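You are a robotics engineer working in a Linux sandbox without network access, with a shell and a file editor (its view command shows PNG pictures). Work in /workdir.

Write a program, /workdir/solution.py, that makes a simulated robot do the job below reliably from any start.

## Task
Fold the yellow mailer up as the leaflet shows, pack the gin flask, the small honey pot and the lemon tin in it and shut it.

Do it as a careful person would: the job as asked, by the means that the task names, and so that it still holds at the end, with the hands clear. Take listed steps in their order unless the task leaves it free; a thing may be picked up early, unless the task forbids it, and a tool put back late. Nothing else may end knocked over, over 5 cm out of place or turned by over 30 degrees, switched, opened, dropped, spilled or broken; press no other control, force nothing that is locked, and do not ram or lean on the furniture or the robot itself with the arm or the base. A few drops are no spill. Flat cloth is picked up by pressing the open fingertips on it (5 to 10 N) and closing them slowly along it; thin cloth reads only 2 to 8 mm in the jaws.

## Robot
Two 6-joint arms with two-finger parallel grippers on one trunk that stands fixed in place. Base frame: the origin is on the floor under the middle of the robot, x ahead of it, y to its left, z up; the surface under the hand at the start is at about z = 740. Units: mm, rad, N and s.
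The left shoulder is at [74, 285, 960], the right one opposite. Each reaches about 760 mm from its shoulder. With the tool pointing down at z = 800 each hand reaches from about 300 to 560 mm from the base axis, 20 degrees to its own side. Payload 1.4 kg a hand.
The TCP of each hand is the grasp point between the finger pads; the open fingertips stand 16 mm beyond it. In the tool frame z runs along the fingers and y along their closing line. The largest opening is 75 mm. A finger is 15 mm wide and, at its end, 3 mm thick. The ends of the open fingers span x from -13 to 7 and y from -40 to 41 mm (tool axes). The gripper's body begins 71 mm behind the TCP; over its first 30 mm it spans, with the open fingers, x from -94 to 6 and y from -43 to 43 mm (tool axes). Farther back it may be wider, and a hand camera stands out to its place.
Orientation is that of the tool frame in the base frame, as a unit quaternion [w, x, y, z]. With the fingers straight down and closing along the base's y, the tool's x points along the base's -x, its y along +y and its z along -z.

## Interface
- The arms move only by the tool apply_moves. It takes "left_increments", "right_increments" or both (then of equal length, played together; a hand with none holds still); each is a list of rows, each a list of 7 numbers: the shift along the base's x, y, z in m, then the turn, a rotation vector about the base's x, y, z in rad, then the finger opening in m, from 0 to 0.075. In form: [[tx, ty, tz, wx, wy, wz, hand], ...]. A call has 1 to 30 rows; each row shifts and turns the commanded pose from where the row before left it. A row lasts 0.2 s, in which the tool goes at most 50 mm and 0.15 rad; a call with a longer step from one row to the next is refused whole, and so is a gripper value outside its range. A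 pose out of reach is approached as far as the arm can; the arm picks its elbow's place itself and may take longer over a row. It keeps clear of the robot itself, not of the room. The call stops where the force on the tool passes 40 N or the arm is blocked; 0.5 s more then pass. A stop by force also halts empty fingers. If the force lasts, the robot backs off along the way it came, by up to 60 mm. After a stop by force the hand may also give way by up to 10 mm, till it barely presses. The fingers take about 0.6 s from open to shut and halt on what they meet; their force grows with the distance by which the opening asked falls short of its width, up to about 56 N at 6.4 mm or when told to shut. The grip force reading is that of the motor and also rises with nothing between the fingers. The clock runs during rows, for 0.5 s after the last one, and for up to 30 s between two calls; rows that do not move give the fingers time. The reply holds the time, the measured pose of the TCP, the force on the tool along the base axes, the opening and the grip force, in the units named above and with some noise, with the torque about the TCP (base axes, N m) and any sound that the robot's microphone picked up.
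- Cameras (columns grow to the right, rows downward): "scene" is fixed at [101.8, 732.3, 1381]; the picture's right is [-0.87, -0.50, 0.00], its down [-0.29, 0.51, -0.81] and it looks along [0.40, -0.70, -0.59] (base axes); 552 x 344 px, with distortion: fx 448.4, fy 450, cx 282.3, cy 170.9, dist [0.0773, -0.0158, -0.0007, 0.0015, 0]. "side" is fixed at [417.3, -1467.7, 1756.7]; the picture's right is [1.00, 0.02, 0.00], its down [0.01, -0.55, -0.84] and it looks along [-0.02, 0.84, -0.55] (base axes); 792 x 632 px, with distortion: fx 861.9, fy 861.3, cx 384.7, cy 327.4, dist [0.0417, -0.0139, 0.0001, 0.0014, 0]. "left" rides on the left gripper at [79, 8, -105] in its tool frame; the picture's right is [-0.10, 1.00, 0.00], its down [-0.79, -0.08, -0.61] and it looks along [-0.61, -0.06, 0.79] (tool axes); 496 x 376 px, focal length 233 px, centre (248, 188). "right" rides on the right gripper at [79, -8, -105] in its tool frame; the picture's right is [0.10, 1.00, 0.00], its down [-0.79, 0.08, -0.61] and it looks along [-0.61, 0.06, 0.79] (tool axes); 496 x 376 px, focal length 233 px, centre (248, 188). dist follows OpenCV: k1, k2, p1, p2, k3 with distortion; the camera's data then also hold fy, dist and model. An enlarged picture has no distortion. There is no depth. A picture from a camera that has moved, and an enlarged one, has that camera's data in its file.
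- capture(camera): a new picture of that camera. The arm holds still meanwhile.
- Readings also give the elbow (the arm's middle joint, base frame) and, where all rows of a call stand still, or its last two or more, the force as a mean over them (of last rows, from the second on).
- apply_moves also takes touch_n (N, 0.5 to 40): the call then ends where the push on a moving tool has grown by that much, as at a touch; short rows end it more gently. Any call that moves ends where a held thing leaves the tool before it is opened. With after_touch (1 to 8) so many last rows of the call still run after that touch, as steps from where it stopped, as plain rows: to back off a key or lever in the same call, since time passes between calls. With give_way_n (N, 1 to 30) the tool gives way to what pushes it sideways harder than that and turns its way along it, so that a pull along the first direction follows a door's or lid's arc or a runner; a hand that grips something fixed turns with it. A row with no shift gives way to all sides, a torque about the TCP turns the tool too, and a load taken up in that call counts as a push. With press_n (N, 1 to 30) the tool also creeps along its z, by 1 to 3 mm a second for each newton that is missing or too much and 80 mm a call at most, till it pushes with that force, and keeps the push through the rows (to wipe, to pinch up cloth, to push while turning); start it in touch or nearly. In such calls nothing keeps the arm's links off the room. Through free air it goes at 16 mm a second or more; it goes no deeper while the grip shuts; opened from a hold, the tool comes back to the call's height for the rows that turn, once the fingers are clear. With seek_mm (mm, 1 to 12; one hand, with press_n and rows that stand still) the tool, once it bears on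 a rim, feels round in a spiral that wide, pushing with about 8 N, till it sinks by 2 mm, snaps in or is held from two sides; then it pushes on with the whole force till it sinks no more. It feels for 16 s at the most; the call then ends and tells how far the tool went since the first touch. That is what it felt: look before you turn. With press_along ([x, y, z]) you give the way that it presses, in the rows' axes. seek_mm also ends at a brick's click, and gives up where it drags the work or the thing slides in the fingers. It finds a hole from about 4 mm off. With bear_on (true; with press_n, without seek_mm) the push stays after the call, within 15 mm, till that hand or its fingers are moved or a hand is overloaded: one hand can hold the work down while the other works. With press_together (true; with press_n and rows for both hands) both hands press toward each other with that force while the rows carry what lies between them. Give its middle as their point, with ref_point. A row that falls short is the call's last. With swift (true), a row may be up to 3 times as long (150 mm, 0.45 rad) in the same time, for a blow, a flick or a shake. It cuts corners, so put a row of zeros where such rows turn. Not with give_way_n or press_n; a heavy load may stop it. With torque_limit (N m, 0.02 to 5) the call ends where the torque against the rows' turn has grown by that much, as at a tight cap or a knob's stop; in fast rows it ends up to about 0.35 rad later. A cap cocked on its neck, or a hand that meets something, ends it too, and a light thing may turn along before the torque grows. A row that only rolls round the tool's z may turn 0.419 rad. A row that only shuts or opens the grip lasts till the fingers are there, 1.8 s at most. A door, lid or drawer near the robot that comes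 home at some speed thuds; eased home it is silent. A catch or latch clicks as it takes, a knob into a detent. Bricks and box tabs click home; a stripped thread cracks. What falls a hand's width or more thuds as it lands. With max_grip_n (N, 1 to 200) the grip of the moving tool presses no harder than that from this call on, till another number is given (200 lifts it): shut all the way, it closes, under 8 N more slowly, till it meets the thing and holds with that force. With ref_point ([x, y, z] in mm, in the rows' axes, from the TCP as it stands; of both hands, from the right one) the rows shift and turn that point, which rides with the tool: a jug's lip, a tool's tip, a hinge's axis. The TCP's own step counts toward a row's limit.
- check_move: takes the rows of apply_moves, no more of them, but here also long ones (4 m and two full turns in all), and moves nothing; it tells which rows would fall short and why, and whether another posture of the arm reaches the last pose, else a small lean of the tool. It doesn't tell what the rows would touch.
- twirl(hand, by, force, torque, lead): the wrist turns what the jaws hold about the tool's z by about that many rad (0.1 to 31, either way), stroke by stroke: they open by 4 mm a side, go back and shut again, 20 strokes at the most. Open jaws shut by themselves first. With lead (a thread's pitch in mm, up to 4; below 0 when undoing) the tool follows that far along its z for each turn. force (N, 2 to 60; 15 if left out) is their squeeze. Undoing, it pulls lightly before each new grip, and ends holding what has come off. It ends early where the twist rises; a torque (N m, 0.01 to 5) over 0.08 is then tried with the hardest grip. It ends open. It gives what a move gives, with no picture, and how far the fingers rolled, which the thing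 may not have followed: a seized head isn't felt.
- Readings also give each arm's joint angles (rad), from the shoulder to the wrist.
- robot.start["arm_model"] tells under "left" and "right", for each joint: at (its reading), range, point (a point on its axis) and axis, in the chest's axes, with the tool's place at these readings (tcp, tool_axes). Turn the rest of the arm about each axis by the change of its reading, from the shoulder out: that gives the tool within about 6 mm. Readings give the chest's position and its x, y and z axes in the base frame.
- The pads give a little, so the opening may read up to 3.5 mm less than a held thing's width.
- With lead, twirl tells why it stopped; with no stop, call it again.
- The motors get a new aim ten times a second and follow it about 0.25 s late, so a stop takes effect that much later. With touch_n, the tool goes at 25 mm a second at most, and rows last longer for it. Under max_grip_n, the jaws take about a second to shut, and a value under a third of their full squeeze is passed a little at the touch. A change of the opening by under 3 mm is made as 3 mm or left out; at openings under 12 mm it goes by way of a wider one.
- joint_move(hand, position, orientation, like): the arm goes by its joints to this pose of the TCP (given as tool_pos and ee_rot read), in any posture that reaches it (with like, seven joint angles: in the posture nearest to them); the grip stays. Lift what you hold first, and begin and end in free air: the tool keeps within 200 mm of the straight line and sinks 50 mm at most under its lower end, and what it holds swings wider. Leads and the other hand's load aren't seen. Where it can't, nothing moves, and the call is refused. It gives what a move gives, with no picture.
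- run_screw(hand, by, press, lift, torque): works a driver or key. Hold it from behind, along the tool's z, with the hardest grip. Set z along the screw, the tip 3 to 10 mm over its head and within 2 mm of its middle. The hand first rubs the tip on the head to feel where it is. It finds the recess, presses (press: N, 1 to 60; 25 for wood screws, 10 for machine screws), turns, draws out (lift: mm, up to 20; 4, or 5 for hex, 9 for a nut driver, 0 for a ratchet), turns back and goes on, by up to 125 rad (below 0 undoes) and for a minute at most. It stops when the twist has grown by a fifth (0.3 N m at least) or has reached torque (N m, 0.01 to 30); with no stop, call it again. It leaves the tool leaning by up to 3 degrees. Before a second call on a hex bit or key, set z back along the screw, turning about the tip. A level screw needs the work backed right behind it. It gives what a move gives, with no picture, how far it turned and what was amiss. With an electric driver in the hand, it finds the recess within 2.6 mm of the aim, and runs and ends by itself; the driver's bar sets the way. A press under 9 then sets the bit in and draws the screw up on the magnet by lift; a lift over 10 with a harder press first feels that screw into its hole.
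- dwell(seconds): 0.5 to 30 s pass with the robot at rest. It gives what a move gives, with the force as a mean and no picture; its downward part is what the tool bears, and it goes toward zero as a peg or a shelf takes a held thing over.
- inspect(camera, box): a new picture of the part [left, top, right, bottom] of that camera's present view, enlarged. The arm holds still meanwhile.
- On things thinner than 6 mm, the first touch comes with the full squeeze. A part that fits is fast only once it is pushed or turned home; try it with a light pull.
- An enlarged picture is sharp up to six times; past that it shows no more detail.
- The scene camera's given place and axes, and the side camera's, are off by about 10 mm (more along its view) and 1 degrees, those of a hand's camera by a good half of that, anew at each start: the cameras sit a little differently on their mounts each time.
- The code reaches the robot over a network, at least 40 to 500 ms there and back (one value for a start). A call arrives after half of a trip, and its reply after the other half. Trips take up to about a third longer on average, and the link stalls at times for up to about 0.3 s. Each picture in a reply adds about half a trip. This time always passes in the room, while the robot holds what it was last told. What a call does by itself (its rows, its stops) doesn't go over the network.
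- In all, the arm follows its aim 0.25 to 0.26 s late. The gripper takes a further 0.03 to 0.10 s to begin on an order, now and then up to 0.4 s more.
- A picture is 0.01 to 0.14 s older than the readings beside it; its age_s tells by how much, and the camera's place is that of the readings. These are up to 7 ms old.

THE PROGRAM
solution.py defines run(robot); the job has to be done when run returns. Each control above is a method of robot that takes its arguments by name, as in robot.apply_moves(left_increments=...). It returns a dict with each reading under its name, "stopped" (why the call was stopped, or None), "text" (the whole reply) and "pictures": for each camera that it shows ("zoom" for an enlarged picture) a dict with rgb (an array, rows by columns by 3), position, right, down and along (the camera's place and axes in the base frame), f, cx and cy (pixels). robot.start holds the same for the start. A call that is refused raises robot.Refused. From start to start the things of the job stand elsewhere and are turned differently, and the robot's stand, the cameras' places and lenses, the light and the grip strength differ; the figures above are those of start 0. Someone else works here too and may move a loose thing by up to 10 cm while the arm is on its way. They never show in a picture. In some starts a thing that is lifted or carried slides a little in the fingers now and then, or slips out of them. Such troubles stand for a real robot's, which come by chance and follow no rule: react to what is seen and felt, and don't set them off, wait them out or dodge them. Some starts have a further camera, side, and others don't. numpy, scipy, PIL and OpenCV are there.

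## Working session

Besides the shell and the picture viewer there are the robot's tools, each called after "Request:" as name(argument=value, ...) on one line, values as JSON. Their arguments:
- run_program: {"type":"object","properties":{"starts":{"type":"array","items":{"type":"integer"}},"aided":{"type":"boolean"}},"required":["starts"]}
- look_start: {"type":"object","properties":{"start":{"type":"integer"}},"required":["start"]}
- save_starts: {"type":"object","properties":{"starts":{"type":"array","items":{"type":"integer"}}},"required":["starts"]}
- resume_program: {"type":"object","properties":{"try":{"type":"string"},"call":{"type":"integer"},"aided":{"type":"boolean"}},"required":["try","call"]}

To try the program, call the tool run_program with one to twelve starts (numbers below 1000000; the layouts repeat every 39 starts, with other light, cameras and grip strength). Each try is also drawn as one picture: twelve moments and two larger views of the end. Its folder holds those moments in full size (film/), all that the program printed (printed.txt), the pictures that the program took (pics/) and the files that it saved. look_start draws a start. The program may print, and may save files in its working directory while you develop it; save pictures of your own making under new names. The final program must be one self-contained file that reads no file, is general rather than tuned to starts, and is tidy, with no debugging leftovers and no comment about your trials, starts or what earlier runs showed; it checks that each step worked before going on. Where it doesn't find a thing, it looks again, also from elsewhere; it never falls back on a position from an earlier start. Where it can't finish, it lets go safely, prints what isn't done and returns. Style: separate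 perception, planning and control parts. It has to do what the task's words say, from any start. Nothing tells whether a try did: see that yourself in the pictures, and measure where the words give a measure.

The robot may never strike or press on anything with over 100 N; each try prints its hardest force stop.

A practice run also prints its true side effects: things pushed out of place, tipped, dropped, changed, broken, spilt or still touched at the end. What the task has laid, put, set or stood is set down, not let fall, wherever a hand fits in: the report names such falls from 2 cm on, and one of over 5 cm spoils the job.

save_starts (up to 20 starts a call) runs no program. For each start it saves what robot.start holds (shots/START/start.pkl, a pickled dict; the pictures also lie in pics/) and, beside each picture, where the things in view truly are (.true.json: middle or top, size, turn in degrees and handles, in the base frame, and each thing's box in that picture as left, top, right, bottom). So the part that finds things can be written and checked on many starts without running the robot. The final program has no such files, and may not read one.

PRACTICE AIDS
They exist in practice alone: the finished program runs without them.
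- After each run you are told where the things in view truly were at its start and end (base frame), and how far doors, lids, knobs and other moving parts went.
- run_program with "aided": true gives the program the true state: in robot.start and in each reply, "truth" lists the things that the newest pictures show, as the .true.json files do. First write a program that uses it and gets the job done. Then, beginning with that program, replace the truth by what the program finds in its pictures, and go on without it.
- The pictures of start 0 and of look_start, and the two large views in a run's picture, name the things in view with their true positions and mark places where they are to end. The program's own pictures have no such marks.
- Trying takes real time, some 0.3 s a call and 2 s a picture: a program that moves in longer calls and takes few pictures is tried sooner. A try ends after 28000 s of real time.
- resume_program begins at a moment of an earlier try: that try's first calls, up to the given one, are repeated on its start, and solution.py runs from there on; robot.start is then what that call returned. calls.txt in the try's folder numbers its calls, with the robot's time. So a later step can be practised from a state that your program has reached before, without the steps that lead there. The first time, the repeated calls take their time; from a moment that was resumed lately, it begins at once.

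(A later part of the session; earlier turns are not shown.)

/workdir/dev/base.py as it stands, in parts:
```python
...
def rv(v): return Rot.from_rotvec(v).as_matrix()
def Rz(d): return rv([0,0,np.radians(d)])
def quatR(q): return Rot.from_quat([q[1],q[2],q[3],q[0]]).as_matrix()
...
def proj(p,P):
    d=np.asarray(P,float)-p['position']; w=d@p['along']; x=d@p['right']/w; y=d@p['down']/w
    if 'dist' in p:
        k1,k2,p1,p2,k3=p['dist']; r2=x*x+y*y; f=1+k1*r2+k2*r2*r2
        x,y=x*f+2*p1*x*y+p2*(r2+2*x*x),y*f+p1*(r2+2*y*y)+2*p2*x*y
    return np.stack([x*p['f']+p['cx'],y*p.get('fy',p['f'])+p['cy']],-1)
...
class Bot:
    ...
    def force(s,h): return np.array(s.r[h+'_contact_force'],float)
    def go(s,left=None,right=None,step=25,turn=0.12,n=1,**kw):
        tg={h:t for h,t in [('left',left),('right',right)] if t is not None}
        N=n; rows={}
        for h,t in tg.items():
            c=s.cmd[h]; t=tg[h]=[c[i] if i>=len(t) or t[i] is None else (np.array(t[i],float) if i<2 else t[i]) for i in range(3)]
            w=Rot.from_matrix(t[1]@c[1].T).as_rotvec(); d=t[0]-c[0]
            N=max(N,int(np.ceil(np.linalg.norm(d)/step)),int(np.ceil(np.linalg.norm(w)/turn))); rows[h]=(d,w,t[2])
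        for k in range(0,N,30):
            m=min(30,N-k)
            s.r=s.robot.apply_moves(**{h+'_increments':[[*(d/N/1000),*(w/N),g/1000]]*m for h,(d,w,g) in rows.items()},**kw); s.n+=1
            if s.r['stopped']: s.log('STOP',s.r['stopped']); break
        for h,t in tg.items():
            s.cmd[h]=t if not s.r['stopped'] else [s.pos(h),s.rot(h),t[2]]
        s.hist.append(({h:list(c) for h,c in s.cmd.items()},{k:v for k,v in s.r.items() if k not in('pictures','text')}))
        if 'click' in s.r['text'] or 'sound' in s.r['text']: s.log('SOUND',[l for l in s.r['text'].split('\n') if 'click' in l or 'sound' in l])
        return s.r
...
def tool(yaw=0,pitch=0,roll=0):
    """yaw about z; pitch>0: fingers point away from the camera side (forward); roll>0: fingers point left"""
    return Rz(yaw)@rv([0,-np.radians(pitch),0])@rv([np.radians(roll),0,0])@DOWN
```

View /workdir/v/a.png

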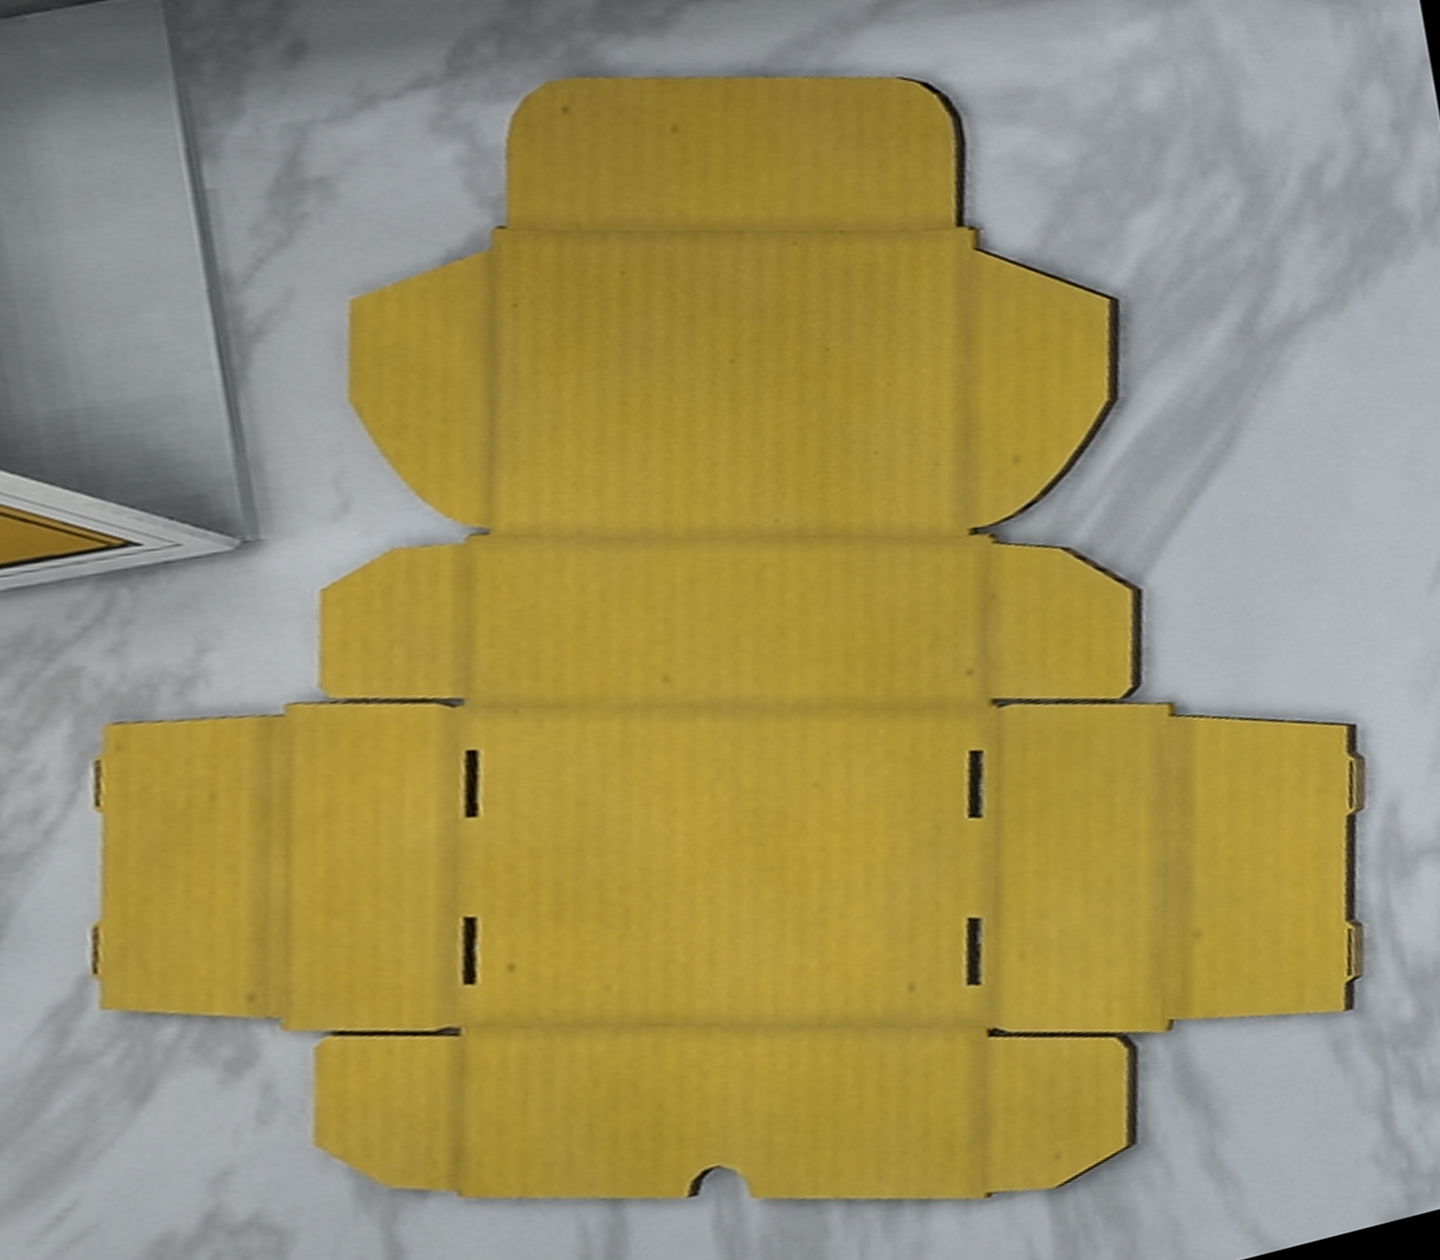

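```bash
cd /workdir; cat > dev/model.py <<'E'
from base import *
T=3.0; ZT=740.0
def mir(p): return [(-x,y) for x,y in p]
def sym(p): return p+mir(p)[::-1]
def flipy(p): return [(x,-y) for x,y in p]
EAR=[(90,57.4),(136,57.4),(139,60.8),(139,93),(114.5,108),(90,109.3)]
WING=[(82,114),(92,117),(102.5,125.3),(116,139.5),(129.6,158.3),(129.6,192.7),(82,209.6)]
# name: parent, hinge point, hinge axis, outline
PANELS={'base':(None,None,None,[(93.3,-54),(93.3,54),(-93.3,54),(-93.3,-54)]),
 'front':('base',(0,-54),(-1,0),sym([(90,-54),(90,-111.2),(10.5,-111.2),(7.4,-103.8),(0.1,-100.7)])),
 'back':('base',(0,54),(1,0),sym([(90,54),(90,112)])),
 'lid':('back',(0,112),(1,0),sym([(82,112),(82,216.7)])),
 'tuck':('lid',(0,216.7),(1,0),sym([(76.6,216.7),(76.6,249),(75,256.5),(70.7,263),(64.2,267.3),(56.6,268.8)]))}
for s,k in((1,'R'),(-1,'L')):
    m=(lambda p:p) if s>0 else mir
    PANELS['fe'+k]=('front',(90*s,0),(0,-s),m(flipy(EAR)))
    PANELS['be'+k]=('back',(90*s,0),(0,-s),m(EAR))
    PANELS['out'+k]=('base',(93.3*s,0),(0,-s),m([(93.3,-55.2),(151.3,-55.2),(151.3,55.2),(93.3,55.2)]))
    PANELS['top'+k]=('out'+k,(151.3*s,0),(0,-s),m([(151.3,-51.2),(158.2,-51),(158.2,51),(151.3,51.2)]))
    PANELS['in'+k]=('top'+k,(158.2*s,0),(0,-s),m([(158.2,-51),(213,-48.3),(213,48.3),(158.2,51)]))
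    PANELS['wing'+k]=('lid',(82*s,0),(0,-s),m(WING))
LONG={'front':'front wall','back':'back wall','lid':'lid','tuck':'tuck flap'}
for k,n in(('R','right'),('L','left')):
    LONG.update({'fe'+k:n+' front ear','be'+k:n+' back ear','out'+k:n+' outer wall','top'+k:n+' wall top','in'+k:n+' inner wall','wing'+k:n+' lid wing'})
SHORT={'yellow mailer '+v:k for k,v in LONG.items()}
def angles(r): return {SHORT[t['name']]:t['now'] for t in r['truth'] if t['name'] in SHORT}
def true_pose(r):
    th={t['name']:t for t in r['truth']}; m=th['yellow mailer']; c=np.array(m['centre'],float); c[2]=741.5
    num=0j
    for n,t in th.items():
        if n in SHORT and PANELS[SHORT[n]][0]=='base':
            a=complex(*PANELS[SHORT[n]][1]); b=complex(*(np.array(t['pivot'])-c)[:2]); num+=b*a.conjugate()
    y=m['yaw']
    if abs(num)>0: y=y+0.5*((np.degrees(np.angle(num))-y+180)%360-180)
    return c,y
def panel_frames(ang):
    F={'base':(np.eye(3),np.zeros(3))}
    for n,(par,p,a,_) in PANELS.items():
        if par:
            R,t=F[par]; r=rv(np.radians(ang.get(n,0))*np.array([*a,0.])); p=np.array([*p,0.])
            F[n]=(R@r,t+R@(p-r@p))
    return F
def flat_edges(step=4):
    """outline samples of the flat blank: points, outward normals"""
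    polys=[np.array(v[3],'f4') for v in PANELS.values()]; P=[];N=[]
    for po in polys:
        sg=np.sign(cv2.contourArea(po,True))
        for a,b in zip(po,np.roll(po,-1,0)):
            L=np.linalg.norm(b-a)
            if L<6: continue
            d=(b-a)/L; n=sg*np.array([d[1],-d[0]])
            for t in np.linspace(2.5,L-2.5,max(1,int(L/step))):
                p=a+d*t
                if all(cv2.pointPolygonTest(q,tuple(map(float,p+n*k)),False)<0 for q in polys for k in(2,6)): P.append([*p,1.5]);N.append([*n,0])
    return np.array(P),np.array(N)
FP,FN=flat_edges()
def yellow(rgb):
    f=rgb.astype('f4'); return np.minimum(f[...,0],f[...,1]*1.15)-f[...,2]
def samp(im,uv): return cv2.remap(im,uv[...,0].astype('f4'),uv[...,1].astype('f4'),cv2.INTER_LINEAR,borderValue=float('nan'))
def moved(p,x):
    R=rv(x[3:]); q=dict(p); q['position']=p['position']+x[:3]
    for k in('right','down','along'): q[k]=R@p[k]
    return q
def fit_cam(p,c,yaw,x0=None,radii=(40,30,20,12,8,5,3,3),dark=None):
    """camera pose correction from the flat blank at a known place"""
    Y=cv2.GaussianBlur(yellow(p['rgb']),(0,0),0.7); G=p['rgb'].astype('f4').mean(2)
    lev=np.percentile(Y[Y>30],60); Y=np.clip(Y/lev,-0.1,1.1)
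    R=Rz(yaw); P=FP@R.T+c; N=FN@R.T; x=np.zeros(6) if x0 is None else x0.copy()
    white=np.percentile(G,80)
    for rad in radii:
        q=moved(p,x); uv=proj(q,P-0.5); uv=proj(q,P)-0.5
        t=proj(q,P+np.cross([0,0,1],N))-0.5-uv; n=np.stack([t[:,1],-t[:,0]],1); n/=np.linalg.norm(n,axis=1)[:,None]
        n*=np.sign(((proj(q,P+N)-0.5-uv)*n).sum(1))[:,None]
        s=np.arange(-rad-4,rad+4.1,0.5); S=uv[:,None]+s[None,:,None]*n[:,None]
        y=samp(Y,S); g=samp(G,S)
        d=(y[:,6:-10]-y[:,10:-6]); ok=(g[:,16:]>0.45*white)&(y[:,16:]<0.4)
        d=np.nan_to_num(d*ok); ss=s[8:-8]
        j=np.argmax(d*np.exp(-0.3*(ss/rad)**2),1); i=np.arange(len(j)); good=(d[i,j]>0.3)&(j>0)&(j<len(ss)-1)&((P-q['position'])@q['along']>20)
        j=np.clip(j,1,len(ss)-2); a,b,cc=d[i,j-1],d[i,j],d[i,j+1]
        off=ss[j]+0.5*np.clip(0.5*(a-cc)/(a-2*b+cc-1e-9),-1,1)
        tgt=uv+off[:,None]*n
        f=lambda x:((proj(moved(p,x),P[good])-0.5-tgt[good])*n[good]).sum(1)
        for it in range(4):
            r=f(x); J=np.stack([(f(x+e)-r)/e.sum() for e in np.diag([.1,.1,.1,1e-3,1e-3,1e-3])],1)
            w=1/(1+(r/(0.2*rad))**2); pr=np.diag([1/15**2]*3+[1/0.08**2]*3)*(0.3*rad)**2*3
            x=x-np.linalg.solve(J.T@(J*w[:,None])+pr,J.T@(w*r)+pr@x)
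    r=f(x); return x,np.sum(np.abs(r)<1),np.median(np.abs(r)),(np.flatnonzero(good),r)
def draw(p,c,yaw,ang={},k=2,col=(0,0,255)):
    im=cv2.resize(p['rgb'][:,:,::-1].copy(),None,fx=k,fy=k,interpolation=cv2.INTER_CUBIC); R=Rz(yaw)
    for n,(r,t) in panel_frames(ang).items():
        P=np.array([[x,y,1.5] for x,y in PANELS[n][3]]); P=(P@r.T+t)@R.T+c
        if ((P-p['position'])@p['along']).min()>5: cv2.polylines(im,[((proj(p,P)*k-0.5)*16).astype('i4')],True,col,1,cv2.LINE_AA,4)
    return im
E
cat > /tmp/a.py <<'E'
import sys; sys.path.insert(0,'dev')
from model import *
st,data=pickle.load(open('runs/007_start0/data.pkl','rb'))
ims=[];out=[]
for h,P,R,r in data:
    p=r['pictures'][h]
    try: c,y=true_pose(r)
    except: pass
    x,n,m,_=fit_cam(p,c,y)
    tcp=np.array(r[h+'_tool_pos']); Rm=quatR(r[h+'_ee_rot']); tip=tcp+Rm[:,2]*16
    tt=p['position']+x[:3]+rv(x[3:])@(tip-p['position'])
    print(h[0],P.round(),'ctl',tcp-P,'c',c[:2],round(y,1),n,round(m,2),'cam',Rm.T@x[:3],np.degrees(Rm.T@x[3:]),'tip',tt-tip,np.degrees(x[3:]))
    ims.append(draw(moved(p,x),c,y,k=1)); out.append((h,r,x,n))
pickle.dump(out,open('/tmp/fits.pkl','wb'))
cv2.imwrite('v/a.png',cv2.resize(np.vstack([np.hstack(ims[i:i+6]) for i in range(0,30,6)]),None,fx=0.6,fy=0.6,interpolation=cv2.INTER_AREA))
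E
python3 /tmp/a.py
```

```text
r [422. -49. 804.] ctl [ 32.8  56.3 -16.3] c [398. -63.] -98.1 114 0.15 cam [ -2.7  -8.6 -10.3] [-2.2  1.6  1.5] tip [-5.  -7.9  4.5] [2.8 1.3 0.1]
r [ 417. -131.  854.] ctl [ 34.7  60.2 -21.9] c [398. -63.] -98.1 163 0.14 cam [ 8.3  0.9 -3.1] [-1.3 -2.2  1.3] tip [-4.5 -5.3  3. ] [2.5 1.3 0.5]
r [457.  -6. 873.] ctl [ 37.5  58.8 -13.3] c [398. -63.] -98.2 128 0.18 cam [ 2.2 -8.9 -3.8] [-2.2  1.1  1.8] tip [-4.7 -7.   0.2] [ 2.7  1.2 -0.6]
r [368. -76. 803.] ctl [ 34.4  58.  -22.5] c [398. -63.] -98.1 142 0.17 cam [ 0.8 -6.1 -6.6] [-2.3  1.4  1.6] tip [-4.7 -3.7  3.7] [ 2.6  1.4 -0.9]
r [418. -69. 900.] ctl [ 31.9  56.6 -20.5] c [398. -63.] -98.1 152 0.16 cam [11.   1.9 -0.8] [-0.8 -2.4  1.9] tip [-0.1 -6.5  3. ] [ 2.1  1.3 -2. ]
r [430. -70. 814.] ctl [ 35.1  58.6 -15.1] c [398. -63.] -98.1 128 0.21 cam [ 8.6 -3.6 -0.8] [-2.4 -0.8  2. ] tip [-2.6 -6.3  1.9] [ 2.4  1.6 -1.5]
r [ 398. -160.  893.] ctl [ 32.1  61.6 -28.4] c [398. -63.] -98.1 161 0.19 cam [ 3.9 -2.2 -1.8] [-2.8  0.4  2. ] tip [-4.7 -0.2  0.9] [ 2.9  0.9 -1.7]
r [ 333. -150.  879.] ctl [ 31.3  57.7 -26.9] c [398. -63.] -98.1 175 0.17 cam [ 2.2 -3.  -2.1] [-1.8  2.4  2.5] tip [-6.1 -3.  -3.2] [ 3.1  1.3 -2. ]
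r [374. -27. 845.] ctl [ 33.4  56.7 -15.9] c [398. -63.] -98.1 152 0.21 cam [8.2 1.7 6.3] [-2.7 -0.5  2.5] tip [-3.5 -7.4 -4.7] [ 2.4  1.5 -2.5]
r [ 352. -170.  837.] ctl [ 29.7  58.3 -29. ] c [398. -63.] -98.1 181 0.18 cam [ 0.4 -4.7 -9.6] [-2.7  1.   1.3] tip [-4.1 -3.5  7.3] [ 3.   0.8 -0.5]
r [ 390. -172.  850.] ctl [ 30.1  56.4 -22.3] c [398. -63.] -98.1 198 0.18 cam [ 4.6 -2.7 -5.6] [-2.4 -1.3  1.2] tip [-1.  -3.8  7. ] [ 2.6  0.5 -1.3]
r [ 344. -175.  889.] ctl [ 30.2  56.3 -27.8] c [398. -63.] -98.1 219 0.21 cam [7.3 2.7 1.7] [-1.9 -1.5  2.2] tip [-4.5 -2.5 -0.4] [ 2.6  1.2 -1.6]
r [ 326. -132.  861.] ctl [ 30.3  57.9 -21.7] c [398. -63.] -98.1 166 0.19 cam [-0.5 -1.6 -3. ] [-1.4  3.1  2.7] tip [-5.9 -0.1 -1.7] [ 3.   0.3 -3.1]
r [462. -41. 812.] ctl [19.9 52.3 -4.7] c [398. -63.] -98.2 109 0.13 cam [-0.1 -5.2 -4.9] [-2.7  0.9  1.8] tip [-1.9 -2.1  4. ] [ 2.9  1.1 -1.3]
r [ 450. -101.  829.] ctl [  5.5  43.4 -32.1] c [398. -63.] -98.1 138 0.16 cam [ 4.9 -5.7 -5.8] [-2.7 -0.   1.4] tip [-5.3 -4.5  4. ] [ 2.9  1.1 -0.3]
r [473. -66. 855.] ctl [ 14.4  45.6 -15.6] c [398. -63.] -98.2 141 0.2 cam [ 7.1 -6.1 -1.6] [-2.6 -0.2  1.8] tip [-4.  -6.3 -0.2] [ 2.9  1.4 -0.1]
l [385.  44. 804.] ctl [  5.8 -93.3 -26.4] c [398. -63.] -98.1 163 0.2 cam [-0.2 -3.5 -0.6] [ 0.1 -2.1 -2.9] tip [ 0.3 -5.2  3.1] [-2.8 -0.7  2. ]
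l [461.  26. 867.] ctl [  2.9 -91.2 -38.9] c [398. -63.] -98.1 178 0.15 cam [-1.1 -0.5 -6. ] [-1.4 -2.1 -0.7] tip [ 1.1 -0.4 10.9] [-2.3 -0.9  0.8]
l [477. -14. 832.] ctl [  6.5 -95.9 -14.5] c [398. -63.] -98.0 131 0.16 cam [ 1.3  1.  -4. ] [ 1.9 -1.5 -1. ] tip [0.2 0.7 6.7] [-2.3 -0.9  0.9]
l [335. -16. 820.] ctl [  1.3 -81.9 -42.8] c [397. -62.] -98.8 138 0.18 cam [ 0.9 -2.9 -0.7] [ 0.6 -1.6 -2.4] tip [-1.4 -3.2  2.2] [-2.6 -0.   1.4]
l [349.  53. 880.] ctl [  4.4 -91.2 -33.5] c [397. -62.] -98.8 227 0.19 cam [ 1.8 -2.1 -3.8] [ 1.4 -1.9 -1.4] tip [-2.7 -2.8  6.5] [-2.7 -0.4  0.5]
l [479.  21. 849.] ctl [  2.8 -91.3 -26.1] c [397. -62.] -98.8 167 0.29 cam [ 1.2  2.1 -6.2] [ 1.1 -1.8  0.1] tip [0.3 3.6 8.5] [-2.  -0.7  0. ]
l [433.  22. 880.] ctl [  7.6 -94.3 -34.4] c [397. -62.] -98.8 181 0.28 cam [ 2.   5.5 -4.9] [ 2.  -1.8 -0.5] tip [0.7 4.3 7. ] [-2.6 -0.7  0.2]
l [378. -45. 854.] ctl [  8.7 -89.7 -22.7] c [397. -62.] -98.8 94 0.21 cam [ 1.9  6.9 -7.2] [ 2.4 -0.4  0. ] tip [-1.1  5.6  6.2] [-2.4 -0.5  0.3]
l [439.  33. 814.] ctl [  4.2 -89.8 -35.7] c [397. -62.] -98.8 153 0.18 cam [ 1.2  0.2 -4. ] [ 0.4 -2.1 -2. ] tip [-1.1 -1.1  8.1] [-2.9 -0.5  0.5]
l [455. -44. 898.] ctl [ -1.1 -59.8 -61.6] c [397. -62.] -98.8 145 0.17 cam [-0.6  1.5 -2.3] [-0.4 -2.  -1.7] tip [ 2.8 -4.1  7. ] [-2.5 -0.4  0.9]
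l [388. -14. 812.] ctl [  1.9 -58.2 -53.3] c [397. -64.] -98.2 142 0.17 cam [ 2.9  2.9 -5.1] [-0.2 -1.9 -1.6] tip [1.3 2.2 9.2] [-2.4 -0.2  0.6]
l [463. -15. 804.] ctl [  4.  -74.8 -44. ] c [413. -66.] -97.0 130 0.15 cam [ 0.7 -3.3 -3.4] [ 0.6 -1.8 -2.3] tip [-2.2 -3.7  5.5] [-2.7 -0.6  1.1]
l [440. -41. 859.] ctl [ -9.1 -57.8 -73.9] c [413. -66.] -97.0 136 0.19 cam [ 3.3  3.4 -5.8] [ 2.3  0.1 -1.6] tip [-5.1  0.3  4.6] [-2.6 -0.3  0.9]
l [350.  35. 856.] ctl [ -2.  -63.3 -62.5] c [413. -66.] -97.0 216 0.15 cam [ 1.   0.5 -5.5] [ 1.4 -1.7 -0.3] tip [-0.5  1.8  8.7] [-2.2 -0.6  0.3]
l [383.  59. 892.] ctl [ -0.7 -64.  -54.4] c [413. -66.] -97.0 151 0.15 cam [ 2.7  2.  -3.3] [ 2.9  0.4 -2.7] tip [-3.4 -1.9  2.1] [-3.2 -1.   2. ]
l [403. -43. 804.] ctl [  7.1 -66.  -47.8] c [415. -70.] -96.8 132 0.19 cam [-1.4  2.2 -8.1] [ 2.2 -0.2 -1.8] tip [-2.9  2.8  8. ] [-2.8 -0.1  0.4]
```

View /workdir/v/a.png

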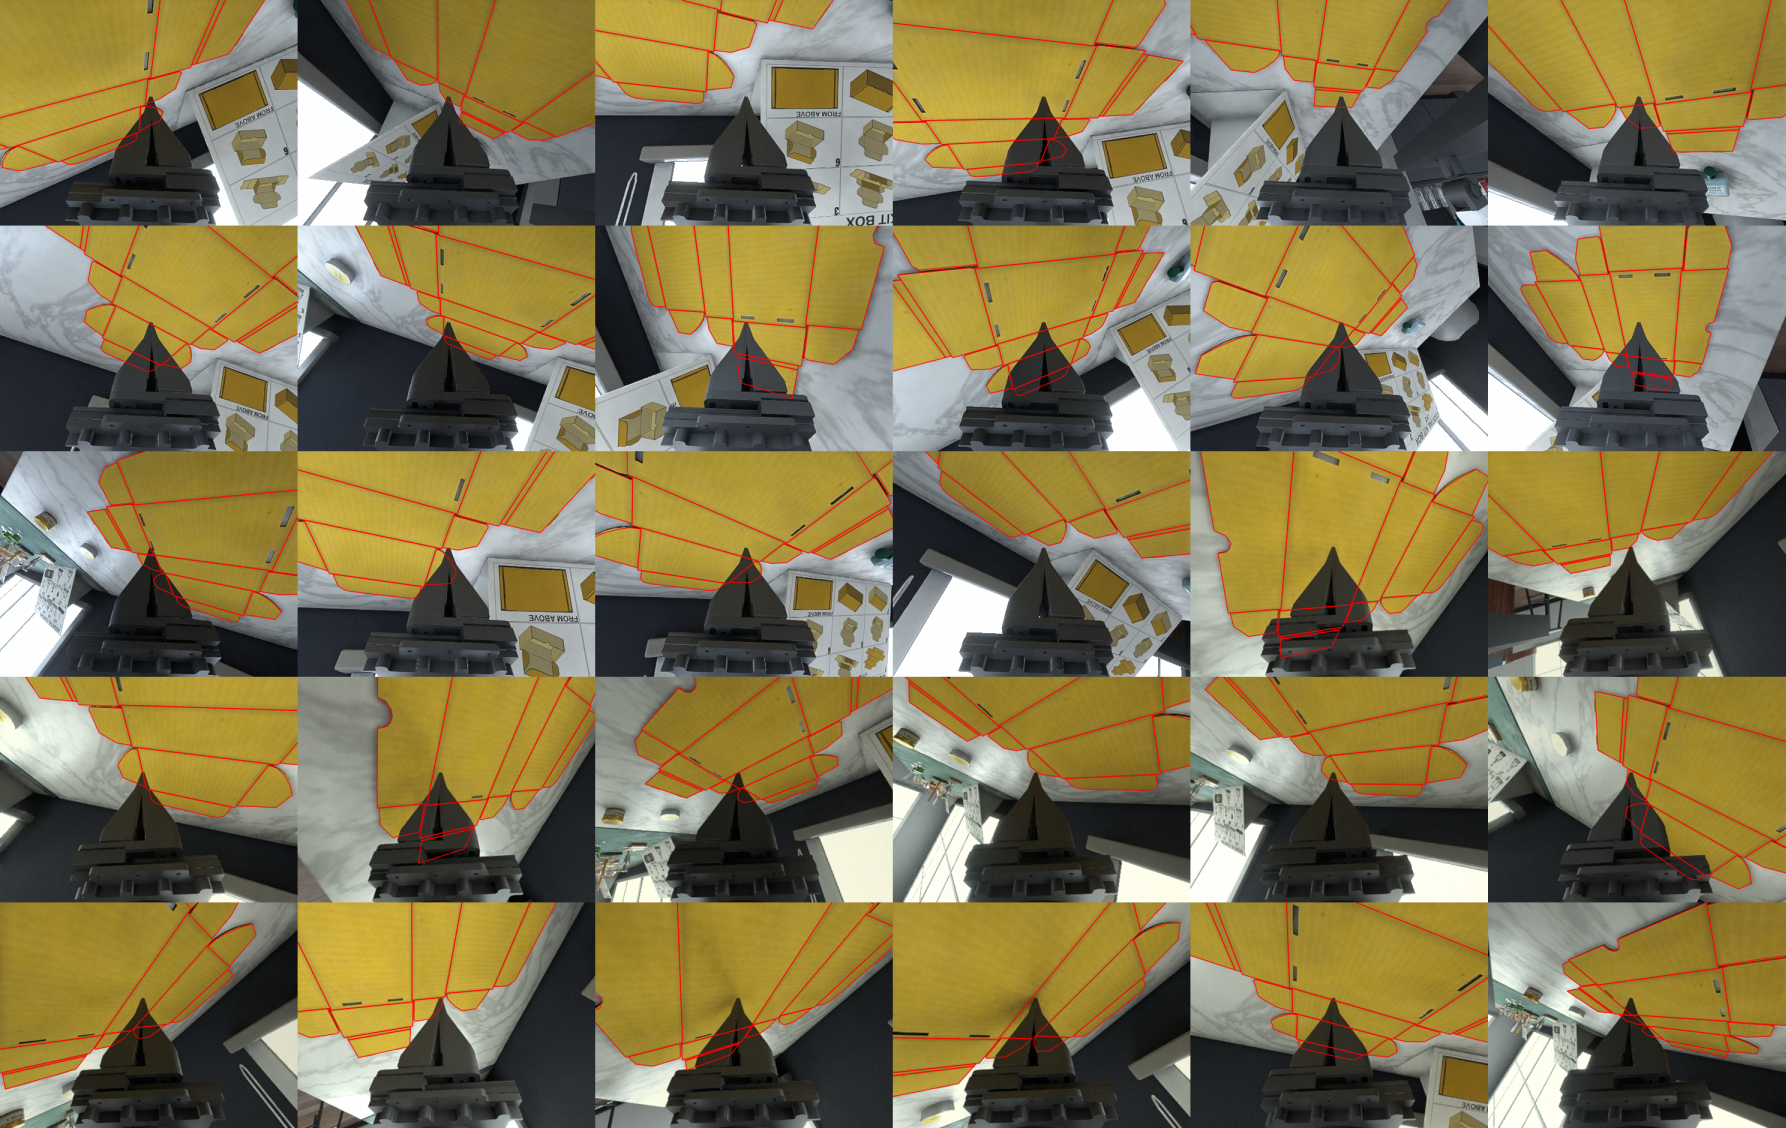

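```bash
cd /workdir; cat runs/007_start0/log.txt | head; cat > /tmp/a.py <<'E'
import sys; sys.path.insert(0,'dev')
from model import *
from scipy.optimize import least_squares
st,data=pickle.load(open('runs/007_start0/data.pkl','rb'))
print(data[0][3]['text'][:600])
out=pickle.load(open('/tmp/fits.pkl','rb'))
for h in ['right','left']:
    arm=Arm(st['arm_model'][h]); D=[o for o in out if o[0]==h]
    print('fk err',np.abs([arm.fk(q6(r,h))[0]-r[h+'_tool_pos'] for _,r,_,_ in D]).max(0))
    def res(t,mode):
        o=[]
        for _,r,x,n in D:
            q=q6(r,h); p,R,P,A=arm.fk(q,True); pic=r['pictures'][h]; c=pic['position']; tip=p+16*R[:,2]
            dq=t[:6].copy()
            if mode>0:
                ms=[(0.5*(P[1]+P[2]),1.3,1),(0.5*(P[2]+P[3]),1.0,2),(P[4],0.5,3),(P[5],0.4,4),(P[5]+60*R[:,2],0.7,5)]
                tau=np.array([sum(A[j]@np.cross(m-P[j],[0,0,-9.81*w]) for m,w,k in ms if k>=j) for j in range(6)])/1000
                dq=dq+t[12:18]*tau
            w=A.T@dq; dc=np.cross(A,c-P).T@dq+R@t[6:9]*100; w=w+R@t[9:12]
            dt=dc+np.cross(w,tip-c); mt=x[:3]+np.cross(x[3:],tip-c)
            o.append(np.r_[dt-mt,(w-x[3:])*200])
        return np.array(o)
    for mode in (0,1):
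        s=least_squares(lambda t:np.r_[res(t,mode).ravel(),t[:6]*10,t[6:12]*50,t[12:]*50],np.zeros(18))
        print(h,mode,'dq',np.degrees(s.x[:6]),'cam',s.x[6:9]*100,np.degrees(s.x[9:12]),'comp',np.degrees(s.x[12:])*10,'rms',res(s.x,mode).std(0))
    print(res(s.x,1))
E
python3 /tmp/a.py
```

```text
taken
fk err [0.5 0.7 1. ]
right 0 dq [-1.3 -0.8  1.5 -1.  -2.8  0.4] cam [ 2.6 -0.5 -3.8] [-0.2 -0.1  0.3] comp [0. 0. 0. 0. 0. 0.] rms [1.4 1.7 1.2 0.9 0.9 1.1]
right 1 dq [-1.3 -2.4  1.5 -1.1 -2.7  0.4] cam [ 2.3 -0.4 -1.6] [-0.2 -0.1  0.3] comp [0.  1.  0.5 3.3 6.3 0. ] rms [1.3 1.6 0.9 0.6 0.9 1.2]
[[-0.5  3.1 -0.  -1.2 -0.3 -1.5]
 [ 0.3 -1.6 -0.8 -0.2  0.2 -1.9]
 [ 2.4  2.7  0.2 -1.   1.6 -0.2]
 [ 0.2  0.7  1.1  0.3 -0.3 -1.2]
 [ 2.2  2.3  0.2  0.5  1.   0.6]
 [ 0.6  0.8 -1.4  0.7  0.5  0.5]
 [-0.1 -2.2  0.6  0.3  0.4  0.1]
 [-0.7  0.4  0.9 -0.1  0.4  1.4]
 [ 2.8  2.3  1.9 -0.   2.7  1.3]
 [-1.8  1.5  0.2 -0.5 -1.3 -1.9]
 [-1.4 -0.1 -0.3  0.2  0.1 -1.4]
 [-0.7 -2.1  0.7  1.   0.9  1. ]
 [ 0.7  0.8  1.2 -0.7  1.9  1.2]
 [ 1.4 -0.1 -1.4 -0.9  1.4 -0.5]
 [ 0.2 -0.1 -0.3 -0.4  0.2 -1.6]
 [ 0.1 -0.  -0.7 -1.1  0.8 -0.4]]
fk err [0.4 0.7 0.7]
left 0 dq [-0.1 -1.   2.1 -3.  -1.3 -0.1] cam [ 1.7  1.7 -6.5] [-0.2 -0.1 -1.2] comp [0. 0. 0. 0. 0. 0.] rms [1.7 1.9 1.5 1.1 0.6 1.3]
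left 1 dq [-0.1 -3.   2.9 -3.  -1.2 -0.1] cam [ 1.4  1.8 -5.4] [-0.1  0.  -1.2] comp [-0.   1.3 -0.6 -1.3  5.  -0. ] rms [1.6 1.9 1.2 1.1 0.6 1.3]
[[ 1.   1.7  1.5  0.9  1.5 -3. ]
 [ 1.8  0.8 -1.8  0.   1.5 -0.8]
 [ 2.  -1.8 -0.8  0.7  1.9 -0.6]
 [ 0.9 -0.   1.9 -0.3  0.7 -1.2]
 [ 1.1  3.5  0.4 -0.6  0.2  0.9]
 [ 1.5 -0.8 -2.2  0.1  0.9  1.9]
 [-0.9 -2.4 -0.   1.3  0.7  1.6]
 [-0.1 -2.7  0.7  1.5  1.3  1.3]
 [-0.3  1.  -0.2 -0.2  0.6 -0.1]
 [ 1.3 -1.6 -1.1 -0.2  0.8 -0.3]
 [-2.  -1.7  0.3 -1.7  0.3 -0.2]
 [ 3.5 -0.1 -0.6  0.2  1.2 -1.2]
 [ 2.4 -2.4  1.4  0.5  0.1  0.2]
 [-1.3  2.6  0.4 -0.7  0.1  1.1]
 [ 1.1 -2.2  2.1  3.2  1.  -2.1]
 [-2.7 -1.1  0.4 -0.2 -0.4 -0. ]]
```

```bash
cd /workdir
cat > dev/exp.py <<'E'
from model import *
STD=('clock','left_','right_','chest','left joints','right joints')
class Exp(Bot):
    DQ={'right':np.radians([-1.3,-0.8,1.5,-1,-2.8,0.4]),'left':np.radians([-0.1,-1,2.1,-3,-1.3,-0.1])}
    def __init__(s,robot,state=None):
        s.robot=robot; s.r=robot.start; s.f=open('log.txt','w'); s.n=0; s.hist=[]
        s.st=pickle.load(open('/workdir/shots/0/start.pkl','rb'))
        s.arm={h:Arm(s.st['arm_model'][h]) for h in('left','right')}
        s.cmd={h:[s.pos(h),s.rot(h),s.r[h+'_width']] for h in s.arm}
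        s.tgt={h:[*s.tip(h),s.r[h+'_width']] for h in s.arm}
        s.c=np.array([398.3,-62.6,741.5]); s.yaw=-98.3; s.pics=[]
        if state:
            s.cmd,s.tgt,s.c,s.yaw=pickle.load(open(state,'rb'))
    def mark(s,name): pickle.dump((s.cmd,s.tgt,s.c,s.yaw),open(name+'.pkl','wb')); s.log('MARK',name,'call',s.n)
    def tip(s,h):
        p,R=s.arm[h].fk(q6(s.r,h)+s.DQ[h]); return p+16*R[:,2],R
    def B(s,*p): return s.c+Rz(s.yaw)@np.array(p,float)
    def inB(s,p): return Rz(s.yaw).T@(p-s.c)
    def RB(s,*a): return Rz(s.yaw+90)@tool(*a)
    def read_pose(s,h,p,R,q0):
        q,e=s.arm[h].ik(p-16*R[:,2],R,q0)
        if e>2e-3: s.log('UNREACH',h,p,e,q); raise RuntimeError('unreachable')
        return (*s.arm[h].fk(q-s.DQ[h]),q)
    def path(s,left=None,right=None,step=25,turn=0.12,hold=0,**kw):
        """each hand: list of (tip position, R, width); None keeps"""
        W={h:(w if isinstance(w,list) else [w]) for h,w in(('left',left),('right',right)) if w is not None}
        K=max(len(w) for w in W.values()); seq={h:[] for h in W}; q={h:q6(s.r,h)+s.DQ[h] for h in W}
        for k in range(K):
            N=1; seg={}
            for h,w in W.items():
                c=s.tgt[h]; t=w[min(k,len(w)-1)]; t=[c[i] if i>=len(t) or t[i] is None else t[i] for i in range(3)]
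                a=Rot.from_matrix(t[1]@c[1].T).as_rotvec(); seg[h]=(c,t,a); s.tgt[h]=t
                N=max(N,int(np.ceil(np.linalg.norm(t[0]-c[0])/step)),int(np.ceil(np.linalg.norm(a)/turn)))
            for h,(c,t,a) in seg.items():
                for f in np.arange(1,N+1)/N:
                    p,R,q[h]=s.read_pose(h,c[0]+f*(t[0]-c[0]),rv(a*f)@c[1],q[h]); seq[h].append((p,R,t[2]))
        rows={h:[] for h in W}
        for h in W:
            for p,R,g in seq[h]+[seq[h][-1]]*hold:
                c=s.cmd[h]; rows[h].append([*((p-c[0])/1000),*Rot.from_matrix(R@c[1].T).as_rotvec(),g/1000]); s.cmd[h]=[p,R,g]
        for k in range(0,len(rows[h]),30):
            s.r=s.robot.apply_moves(**{h+'_increments':[list(map(float,x)) for x in v[k:k+30]] for h,v in rows.items()},**kw); s.n+=1
            ex=[l for l in s.r['text'].split('\n') if not l.startswith(STD)]
            if ex: s.log('TEXT',ex)
            if s.r['stopped'] or any('short' in l for l in ex):
                for h in W: s.cmd[h]=[s.pos(h),s.rot(h),s.cmd[h][2]]; s.tgt[h]=[*s.tip(h),s.cmd[h][2]]
                break
    def show(s,h,tag='',parts=None):
        a=angles(s.r); p=s.inB(s.tip(h)[0])
        try: c,y=true_pose(s.r); m=f'{s.inB(c)[:2]} {y-s.yaw:.1f}'
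        except KeyError: m=''
        s.log(s.n,tag,h[0],'tgt',s.inB(s.tgt[h][0]),'at',p,'F',Rz(s.yaw).T@s.force(h),'w',s.r[h+'_width'],'box',m,{k:v for k,v in a.items() if (abs(v)>1.5 if parts is None else k in parts)})
    def look(s,cam='side',at=(0,0,20),half=130):
        if cam in('left','right'): p=s.cap(cam)
        else:
            p0=s.st['pictures'][cam]; P=s.B(*at); c=proj(p0,P); h=half*p0['f']/((P-p0['position'])@p0['along']); a=p0['rgb'].shape[1]/p0['rgb'].shape[0]
            s.r={**s.r,**s.robot.inspect(camera=cam,box=[float(x) for x in(c[0]-h*a,c[1]-h,c[0]+h*a,c[1]+h)])}; s.n+=1; p=s.r['pictures']['zoom']
        im=cv2.resize((255*(p['rgb'][:,:,::-1]/255.)**0.8).astype('u1'),(480,360),interpolation=cv2.INTER_AREA); cv2.putText(im,str(s.n),(5,20),0,0.7,(0,0,255),2)
        s.pics.append(im); L=s.pics+[0*im]*(-len(s.pics)%3)
        cv2.imwrite('/workdir/v/a.png',np.vstack([np.hstack(L[i:i+3]) for i in range(0,len(L),3)]))
        return p
    def sync(s):
        c,y=true_pose(s.r); s.c=c; s.yaw=y
E
cat > solution.py <<'E'
import sys; sys.path.insert(0,'/workdir/dev')
from exp import *
def run(robot):
    e=Exp(robot); B=e.B
    RL=e.RB(-90,25,0); RR=e.RB(90,0,-25)
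    e.path(left=(B(-55,25,60),RL,0),right=(B(50,-125,60),RR,0),hold=2); e.show('left'); e.show('right')
    for z in (20,10,5,0,-4,-8,-12):
        e.path(left=(B(-55,25,z),),right=(B(50,-125,max(z,-8)),),step=8); e.show('left'); e.show('right')
    e.look('scene'); e.look('right'); e.mark('held')
    for y in (-120,-115,-111,-107,-103):
        e.path(right=(B(50,y,-6),),step=4); e.show('right')
    e.look('right')
    for a in (0,4,8,12,16,20,30,40):
        r=57-8; e.path(right=(B(50,-54-r*np.cos(np.radians(a)),r*np.sin(np.radians(a))),),step=4); e.show('right',a)
    e.look('scene'); e.look('right'); e.look('side',(50,-90,10),70)
    e.mark('end')
E
```

```text
(no output)
```

Request:
run_program(starts=[0], aided=true)

```text
start 0: the program ran to its end; ended at 24 s after 27 calls; force stops 0; side effects: kit box is still touched; picture: runs/008_start0/film.png
truly, at the start (base frame, mm): yellow mailer middle [398.0, -63.0, 741.0], turned -98.0 degrees; gin flask middle [425.0, 259.0, 751.0], turned 180.0 degrees; yellow mailer inside top [402.0, -63.0, 743.0], turned -98.0 degrees; small honey pot middle [303.0, -439.0, 756.0], turned 156.0 degrees; lemon tin middle [421.0, -387.0, 749.0], turned 136.0 degrees; yellow mailer left front ear middle [334.0, 62.0, 741.0], turned to -0.0 degrees (shut 90.0, open 0.0); yellow mailer front wall middle [317.0, -50.0, 741.0], turned to 0.0 degrees (shut 90.0, open 0.0); yellow mailer left outer wall middle [416.0, 59.0, 741.0], turned to -0.0 degrees (shut 90.0, open 0.0); yellow mailer left wall top middle [421.0, 91.0, 741.0], turned to 0.0 degrees (shut 90.0, open 0.0); yellow mailer right inner wall middle [371.0, -247.0, 741.0], turned to 0.0 degrees (shut 90.0, open 0.0); yellow mailer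 right wall top middle [376.0, -216.0, 741.0], turned to 0.0 degrees (shut 90.0, open 0.0); yellow mailer right front ear middle [301.0, -163.0, 741.0], turned to -0.0 degrees (shut 90.0, open 0.0); yellow mailer right outer wall middle [381.0, -184.0, 741.0], turned to -0.0 degrees (shut 90.0, open 0.0); yellow mailer left inner wall middle [426.0, 122.0, 741.0], turned to 0.0 degrees (shut 90.0, open 0.0); yellow mailer left back ear middle [496.0, 38.0, 741.0], turned to 0.0 degrees (shut 90.0, open 0.0); yellow mailer right back ear middle [463.0, -187.0, 741.0], turned to 0.0 degrees (shut 90.0, open 0.0)
truly, at the end (base frame, mm): yellow mailer middle [402.0, -64.0, 741.0], turned -97.0 degrees; gin flask middle [425.0, 259.0, 751.0], turned 180.0 degrees; yellow mailer inside top [406.0, -65.0, 743.0], turned -97.0 degrees; small honey pot middle [303.0, -439.0, 756.0], turned 156.0 degrees; lemon tin middle [421.0, -387.0, 749.0], turned 136.0 degrees; yellow mailer front wall middle [320.0, -55.0, 742.0], turned to 0.0 degrees (shut 90.0, open 0.0); yellow mailer left outer wall middle [416.0, 57.0, 742.0], turned to 0.0 degrees (shut 90.0, open 0.0); yellow mailer left back ear middle [496.0, 39.0, 742.0], turned to 0.0 degrees (shut 90.0, open 0.0); yellow mailer right front ear middle [307.0, -168.0, 742.0], turned to 0.0 degrees (shut 90.0, open 0.0); yellow mailer back wall middle [484.0, -74.0, 741.0], turned to 0.0 degrees (shut 90.0, open 0.0); yellow mailer left wall top middle [420.0, 89.0, 742.0], turned to -0.0 degrees (shut 90.0, open 0.0); yellow mailer left front ear middle [334.0, 58.0, 742.0], turned to 0.0 degrees (shut 90.0, open 0.0); yellow mailer left inner wall middle [423.0, 121.0, 742.0], turned to -0.0 degrees (shut 90.0, open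 0.0); yellow mailer right outer wall middle [388.0, -186.0, 742.0], turned to 0.0 degrees (shut 90.0, open 0.0); yellow mailer left lid wing middle [578.0, 19.0, 742.0], turned to 0.0 degrees (shut 90.0, open 0.0); yellow mailer lid middle [565.0, -83.0, 742.0], turned to 0.0 degrees (shut 90.0, open 0.0)
truly, parts that move: yellow mailer left front ear turns from 90 (shut) to 0 (open) degrees: -0 at the start, -0 to -0 on the way, 0 at the end; yellow mailer front wall turns from 90 (shut) to 0 (open) degrees: 0 at the start, 0 to 0 on the way, 0 at the end; yellow mailer left outer wall turns from 90 (shut) to 0 (open) degrees: -0 at the start, -0 to -0 on the way, 0 at the end; yellow mailer left wall top turns from 90 (shut) to 0 (open) degrees: 0 at the start, 0 to 0 on the way, -0 at the end; yellow mailer right inner wall turns from 90 (shut) to 0 (open) degrees: 0 at the start, 0 to 0 on the way, 0 at the end; yellow mailer right wall top turns from 90 (shut) to 0 (open) degrees: 0 at the start, 0 to 0 on the way, 0 at the end; yellow mailer right front ear turns from 90 (shut) to 0 (open) degrees: -0 at the start, -0 to -0 on the way, 0 at the end; yellow mailer right outer wall turns from 90 (shut) to 0 (open) degrees: -0 at the start, -0 to -0 on the way, 0 at the end
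```

```bash
cd /workdir; cat $(ls -d runs/*|tail -1)/log.txt
```

```text
1  l tgt [-55.  25.  60.] at [-56.5  23.3  64.1] F [-1.5 -5.1 -0.7] w 0.0 box [ 0.4 -0.2] 0.2 {}
1  r tgt [  50. -125.   60.] at [  48.6 -124.6   62. ] F [0.6 0.8 2.2] w 0.0 box [ 0.4 -0.2] 0.2 {}
2  l tgt [-55.  25.  20.] at [-54.   28.2  28.3] F [-0.7 -2.1  2.4] w 0.0 box [ 0.4 -0.2] 0.2 {}
2  r tgt [  50. -125.   20.] at [  47.5 -124.8   21.6] F [0.6 0.4 1.4] w 0.0 box [ 0.4 -0.2] 0.2 {}
3  l tgt [-55.  25.  10.] at [-54.4  27.2  17.5] F [-0.1  0.8  2.1] w 0.0 box [ 0.4 -0.2] 0.2 {}
3  r tgt [  50. -125.   10.] at [  48.1 -125.    11.8] F [-1.   0.6  2.4] w 0.0 box [ 0.4 -0.2] 0.2 {}
4  l tgt [-55.  25.   5.] at [-54.2  27.6  12.5] F [1.4 3.1 1.7] w 0.0 box [ 0.4 -0.2] 0.2 {}
4  r tgt [  50. -125.    5.] at [  47.6 -124.8    6.5] F [ 0.6 -0.5  2.3] w 0.0 box [ 0.4 -0.2] 0.2 {}
5  l tgt [-55.  25.   0.] at [-54.5  27.2   8. ] F [ 0.  -2.2  3. ] w 0.0 box [ 0.4 -0.2] 0.2 {}
5  r tgt [  50. -125.    0.] at [  48.3 -125.     2.2] F [-0.5 -0.7  2.4] w 0.0 box [ 0.4 -0.2] 0.2 {}
6  l tgt [-55.  25.  -4.] at [-54.6  27.    2.7] F [-0.3 -0.8  0.7] w 0.0 box [ 0.4 -0.2] 0.2 {}
6  r tgt [  50. -125.   -4.] at [  48.8 -124.7    1. ] F [ 1.9 -0.9  7. ] w 0.0 box [ 0.4 -0.2] 0.2 {}
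7  l tgt [-55.  25.  -8.] at [-54.6  27.    1.8] F [-1.5 -3.1  2.9] w 0.0 box [ 0.4 -0.2] 0.2 {}
7  r tgt [  50. -125.   -8.] at [  48.4 -124.2    1. ] F [ 1.8 -3.2  9.2] w 0.0 box [ 0.4 -0.2] 0.2 {}
8  l tgt [-55.  25. -12.] at [-54.3  27.5   1.9] F [ 0.  -0.9  4.5] w 0.0 box [ 0.4 -0.2] 0.2 {}
8  r tgt [  50. -125.   -8.] at [  48.5 -123.9    1.2] F [ 2.1 -3.   9.7] w 0.0 box [ 0.4 -0.2] 0.2 {}
MARK held call 10
11  r tgt [  50. -120.   -6.] at [  49.2 -123.5    0.8] F [ 0.5 -5.9  8.5] w 0.0 box [ 0.4 -0.2] 0.2 {}
12  r tgt [  50. -115.   -6.] at [  49.1 -123.2    0.6] F [ 1.8 -8.8 10.2] w 0.0 box [ 0.4 -0.2] 0.2 {}
13  r tgt [  50. -111.   -6.] at [  49.9 -123.2    0.4] F [ 2.3 -9.4 12.7] w 0.0 box [ 0.4 -0.2] 0.2 {}
14  r tgt [  50. -107.   -6.] at [  49.1 -123.     0.5] F [ -0.5 -10.9  11.8] w 0.0 box [0.3 0.8] 0.2 {}
15  r tgt [  50. -103.   -6.] at [  49.4 -122.5    0.5] F [  0.8 -13.4  13.9] w 0.0 box [0.3 0.8] 0.2 {}
17 0 r tgt [  50. -103.    0.] at [  50.  -108.4    1.9] F [ 0.4 -0.9  3.1] w 0.0 box [1.1 1.9] 1.2 {}
18 4 r tgt [  50.  -102.9    3.4] at [  47.9 -106.5    2.4] F [ 0.5 -0.3  2.2] w 0.0 box [0.9 3.9] 1.5 {}
19 8 r tgt [  50.  -102.5    6.8] at [  49.  -106.     2.9] F [-1.5 -0.3 -2.2] w 0.0 box [0.9 3.9] 1.5 {}
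20 12 r tgt [  50.  -101.9   10.2] at [  50.6 -106.4    5. ] F [-1.5 -1.  -3. ] w 0.0 box [0.9 3.9] 1.5 {}
21 16 r tgt [  50.  -101.1   13.5] at [  51.1 -105.5    8.3] F [ 1.7 -0.6 -1.8] w 0.0 box [0.9 3.9] 1.5 {}
22 20 r tgt [  50.  -100.    16.8] at [  52.8 -104.8   10.5] F [-0.7 -0.4 -3.3] w 0.0 box [0.9 3.9] 1.5 {}
23 30 r tgt [ 50.  -96.4  24.5] at [ 52.  -99.3  18.8] F [-2.1 -1.4 -4. ] w 0.0 box [0.9 3.9] 1.5 {}
24 40 r tgt [ 50.  -91.5  31.5] at [ 52.9 -94.6  26.5] F [-2.4  0.5 -4.8] w 0.0 box [0.9 3.9] 1.5 {}
MARK end call 27
```

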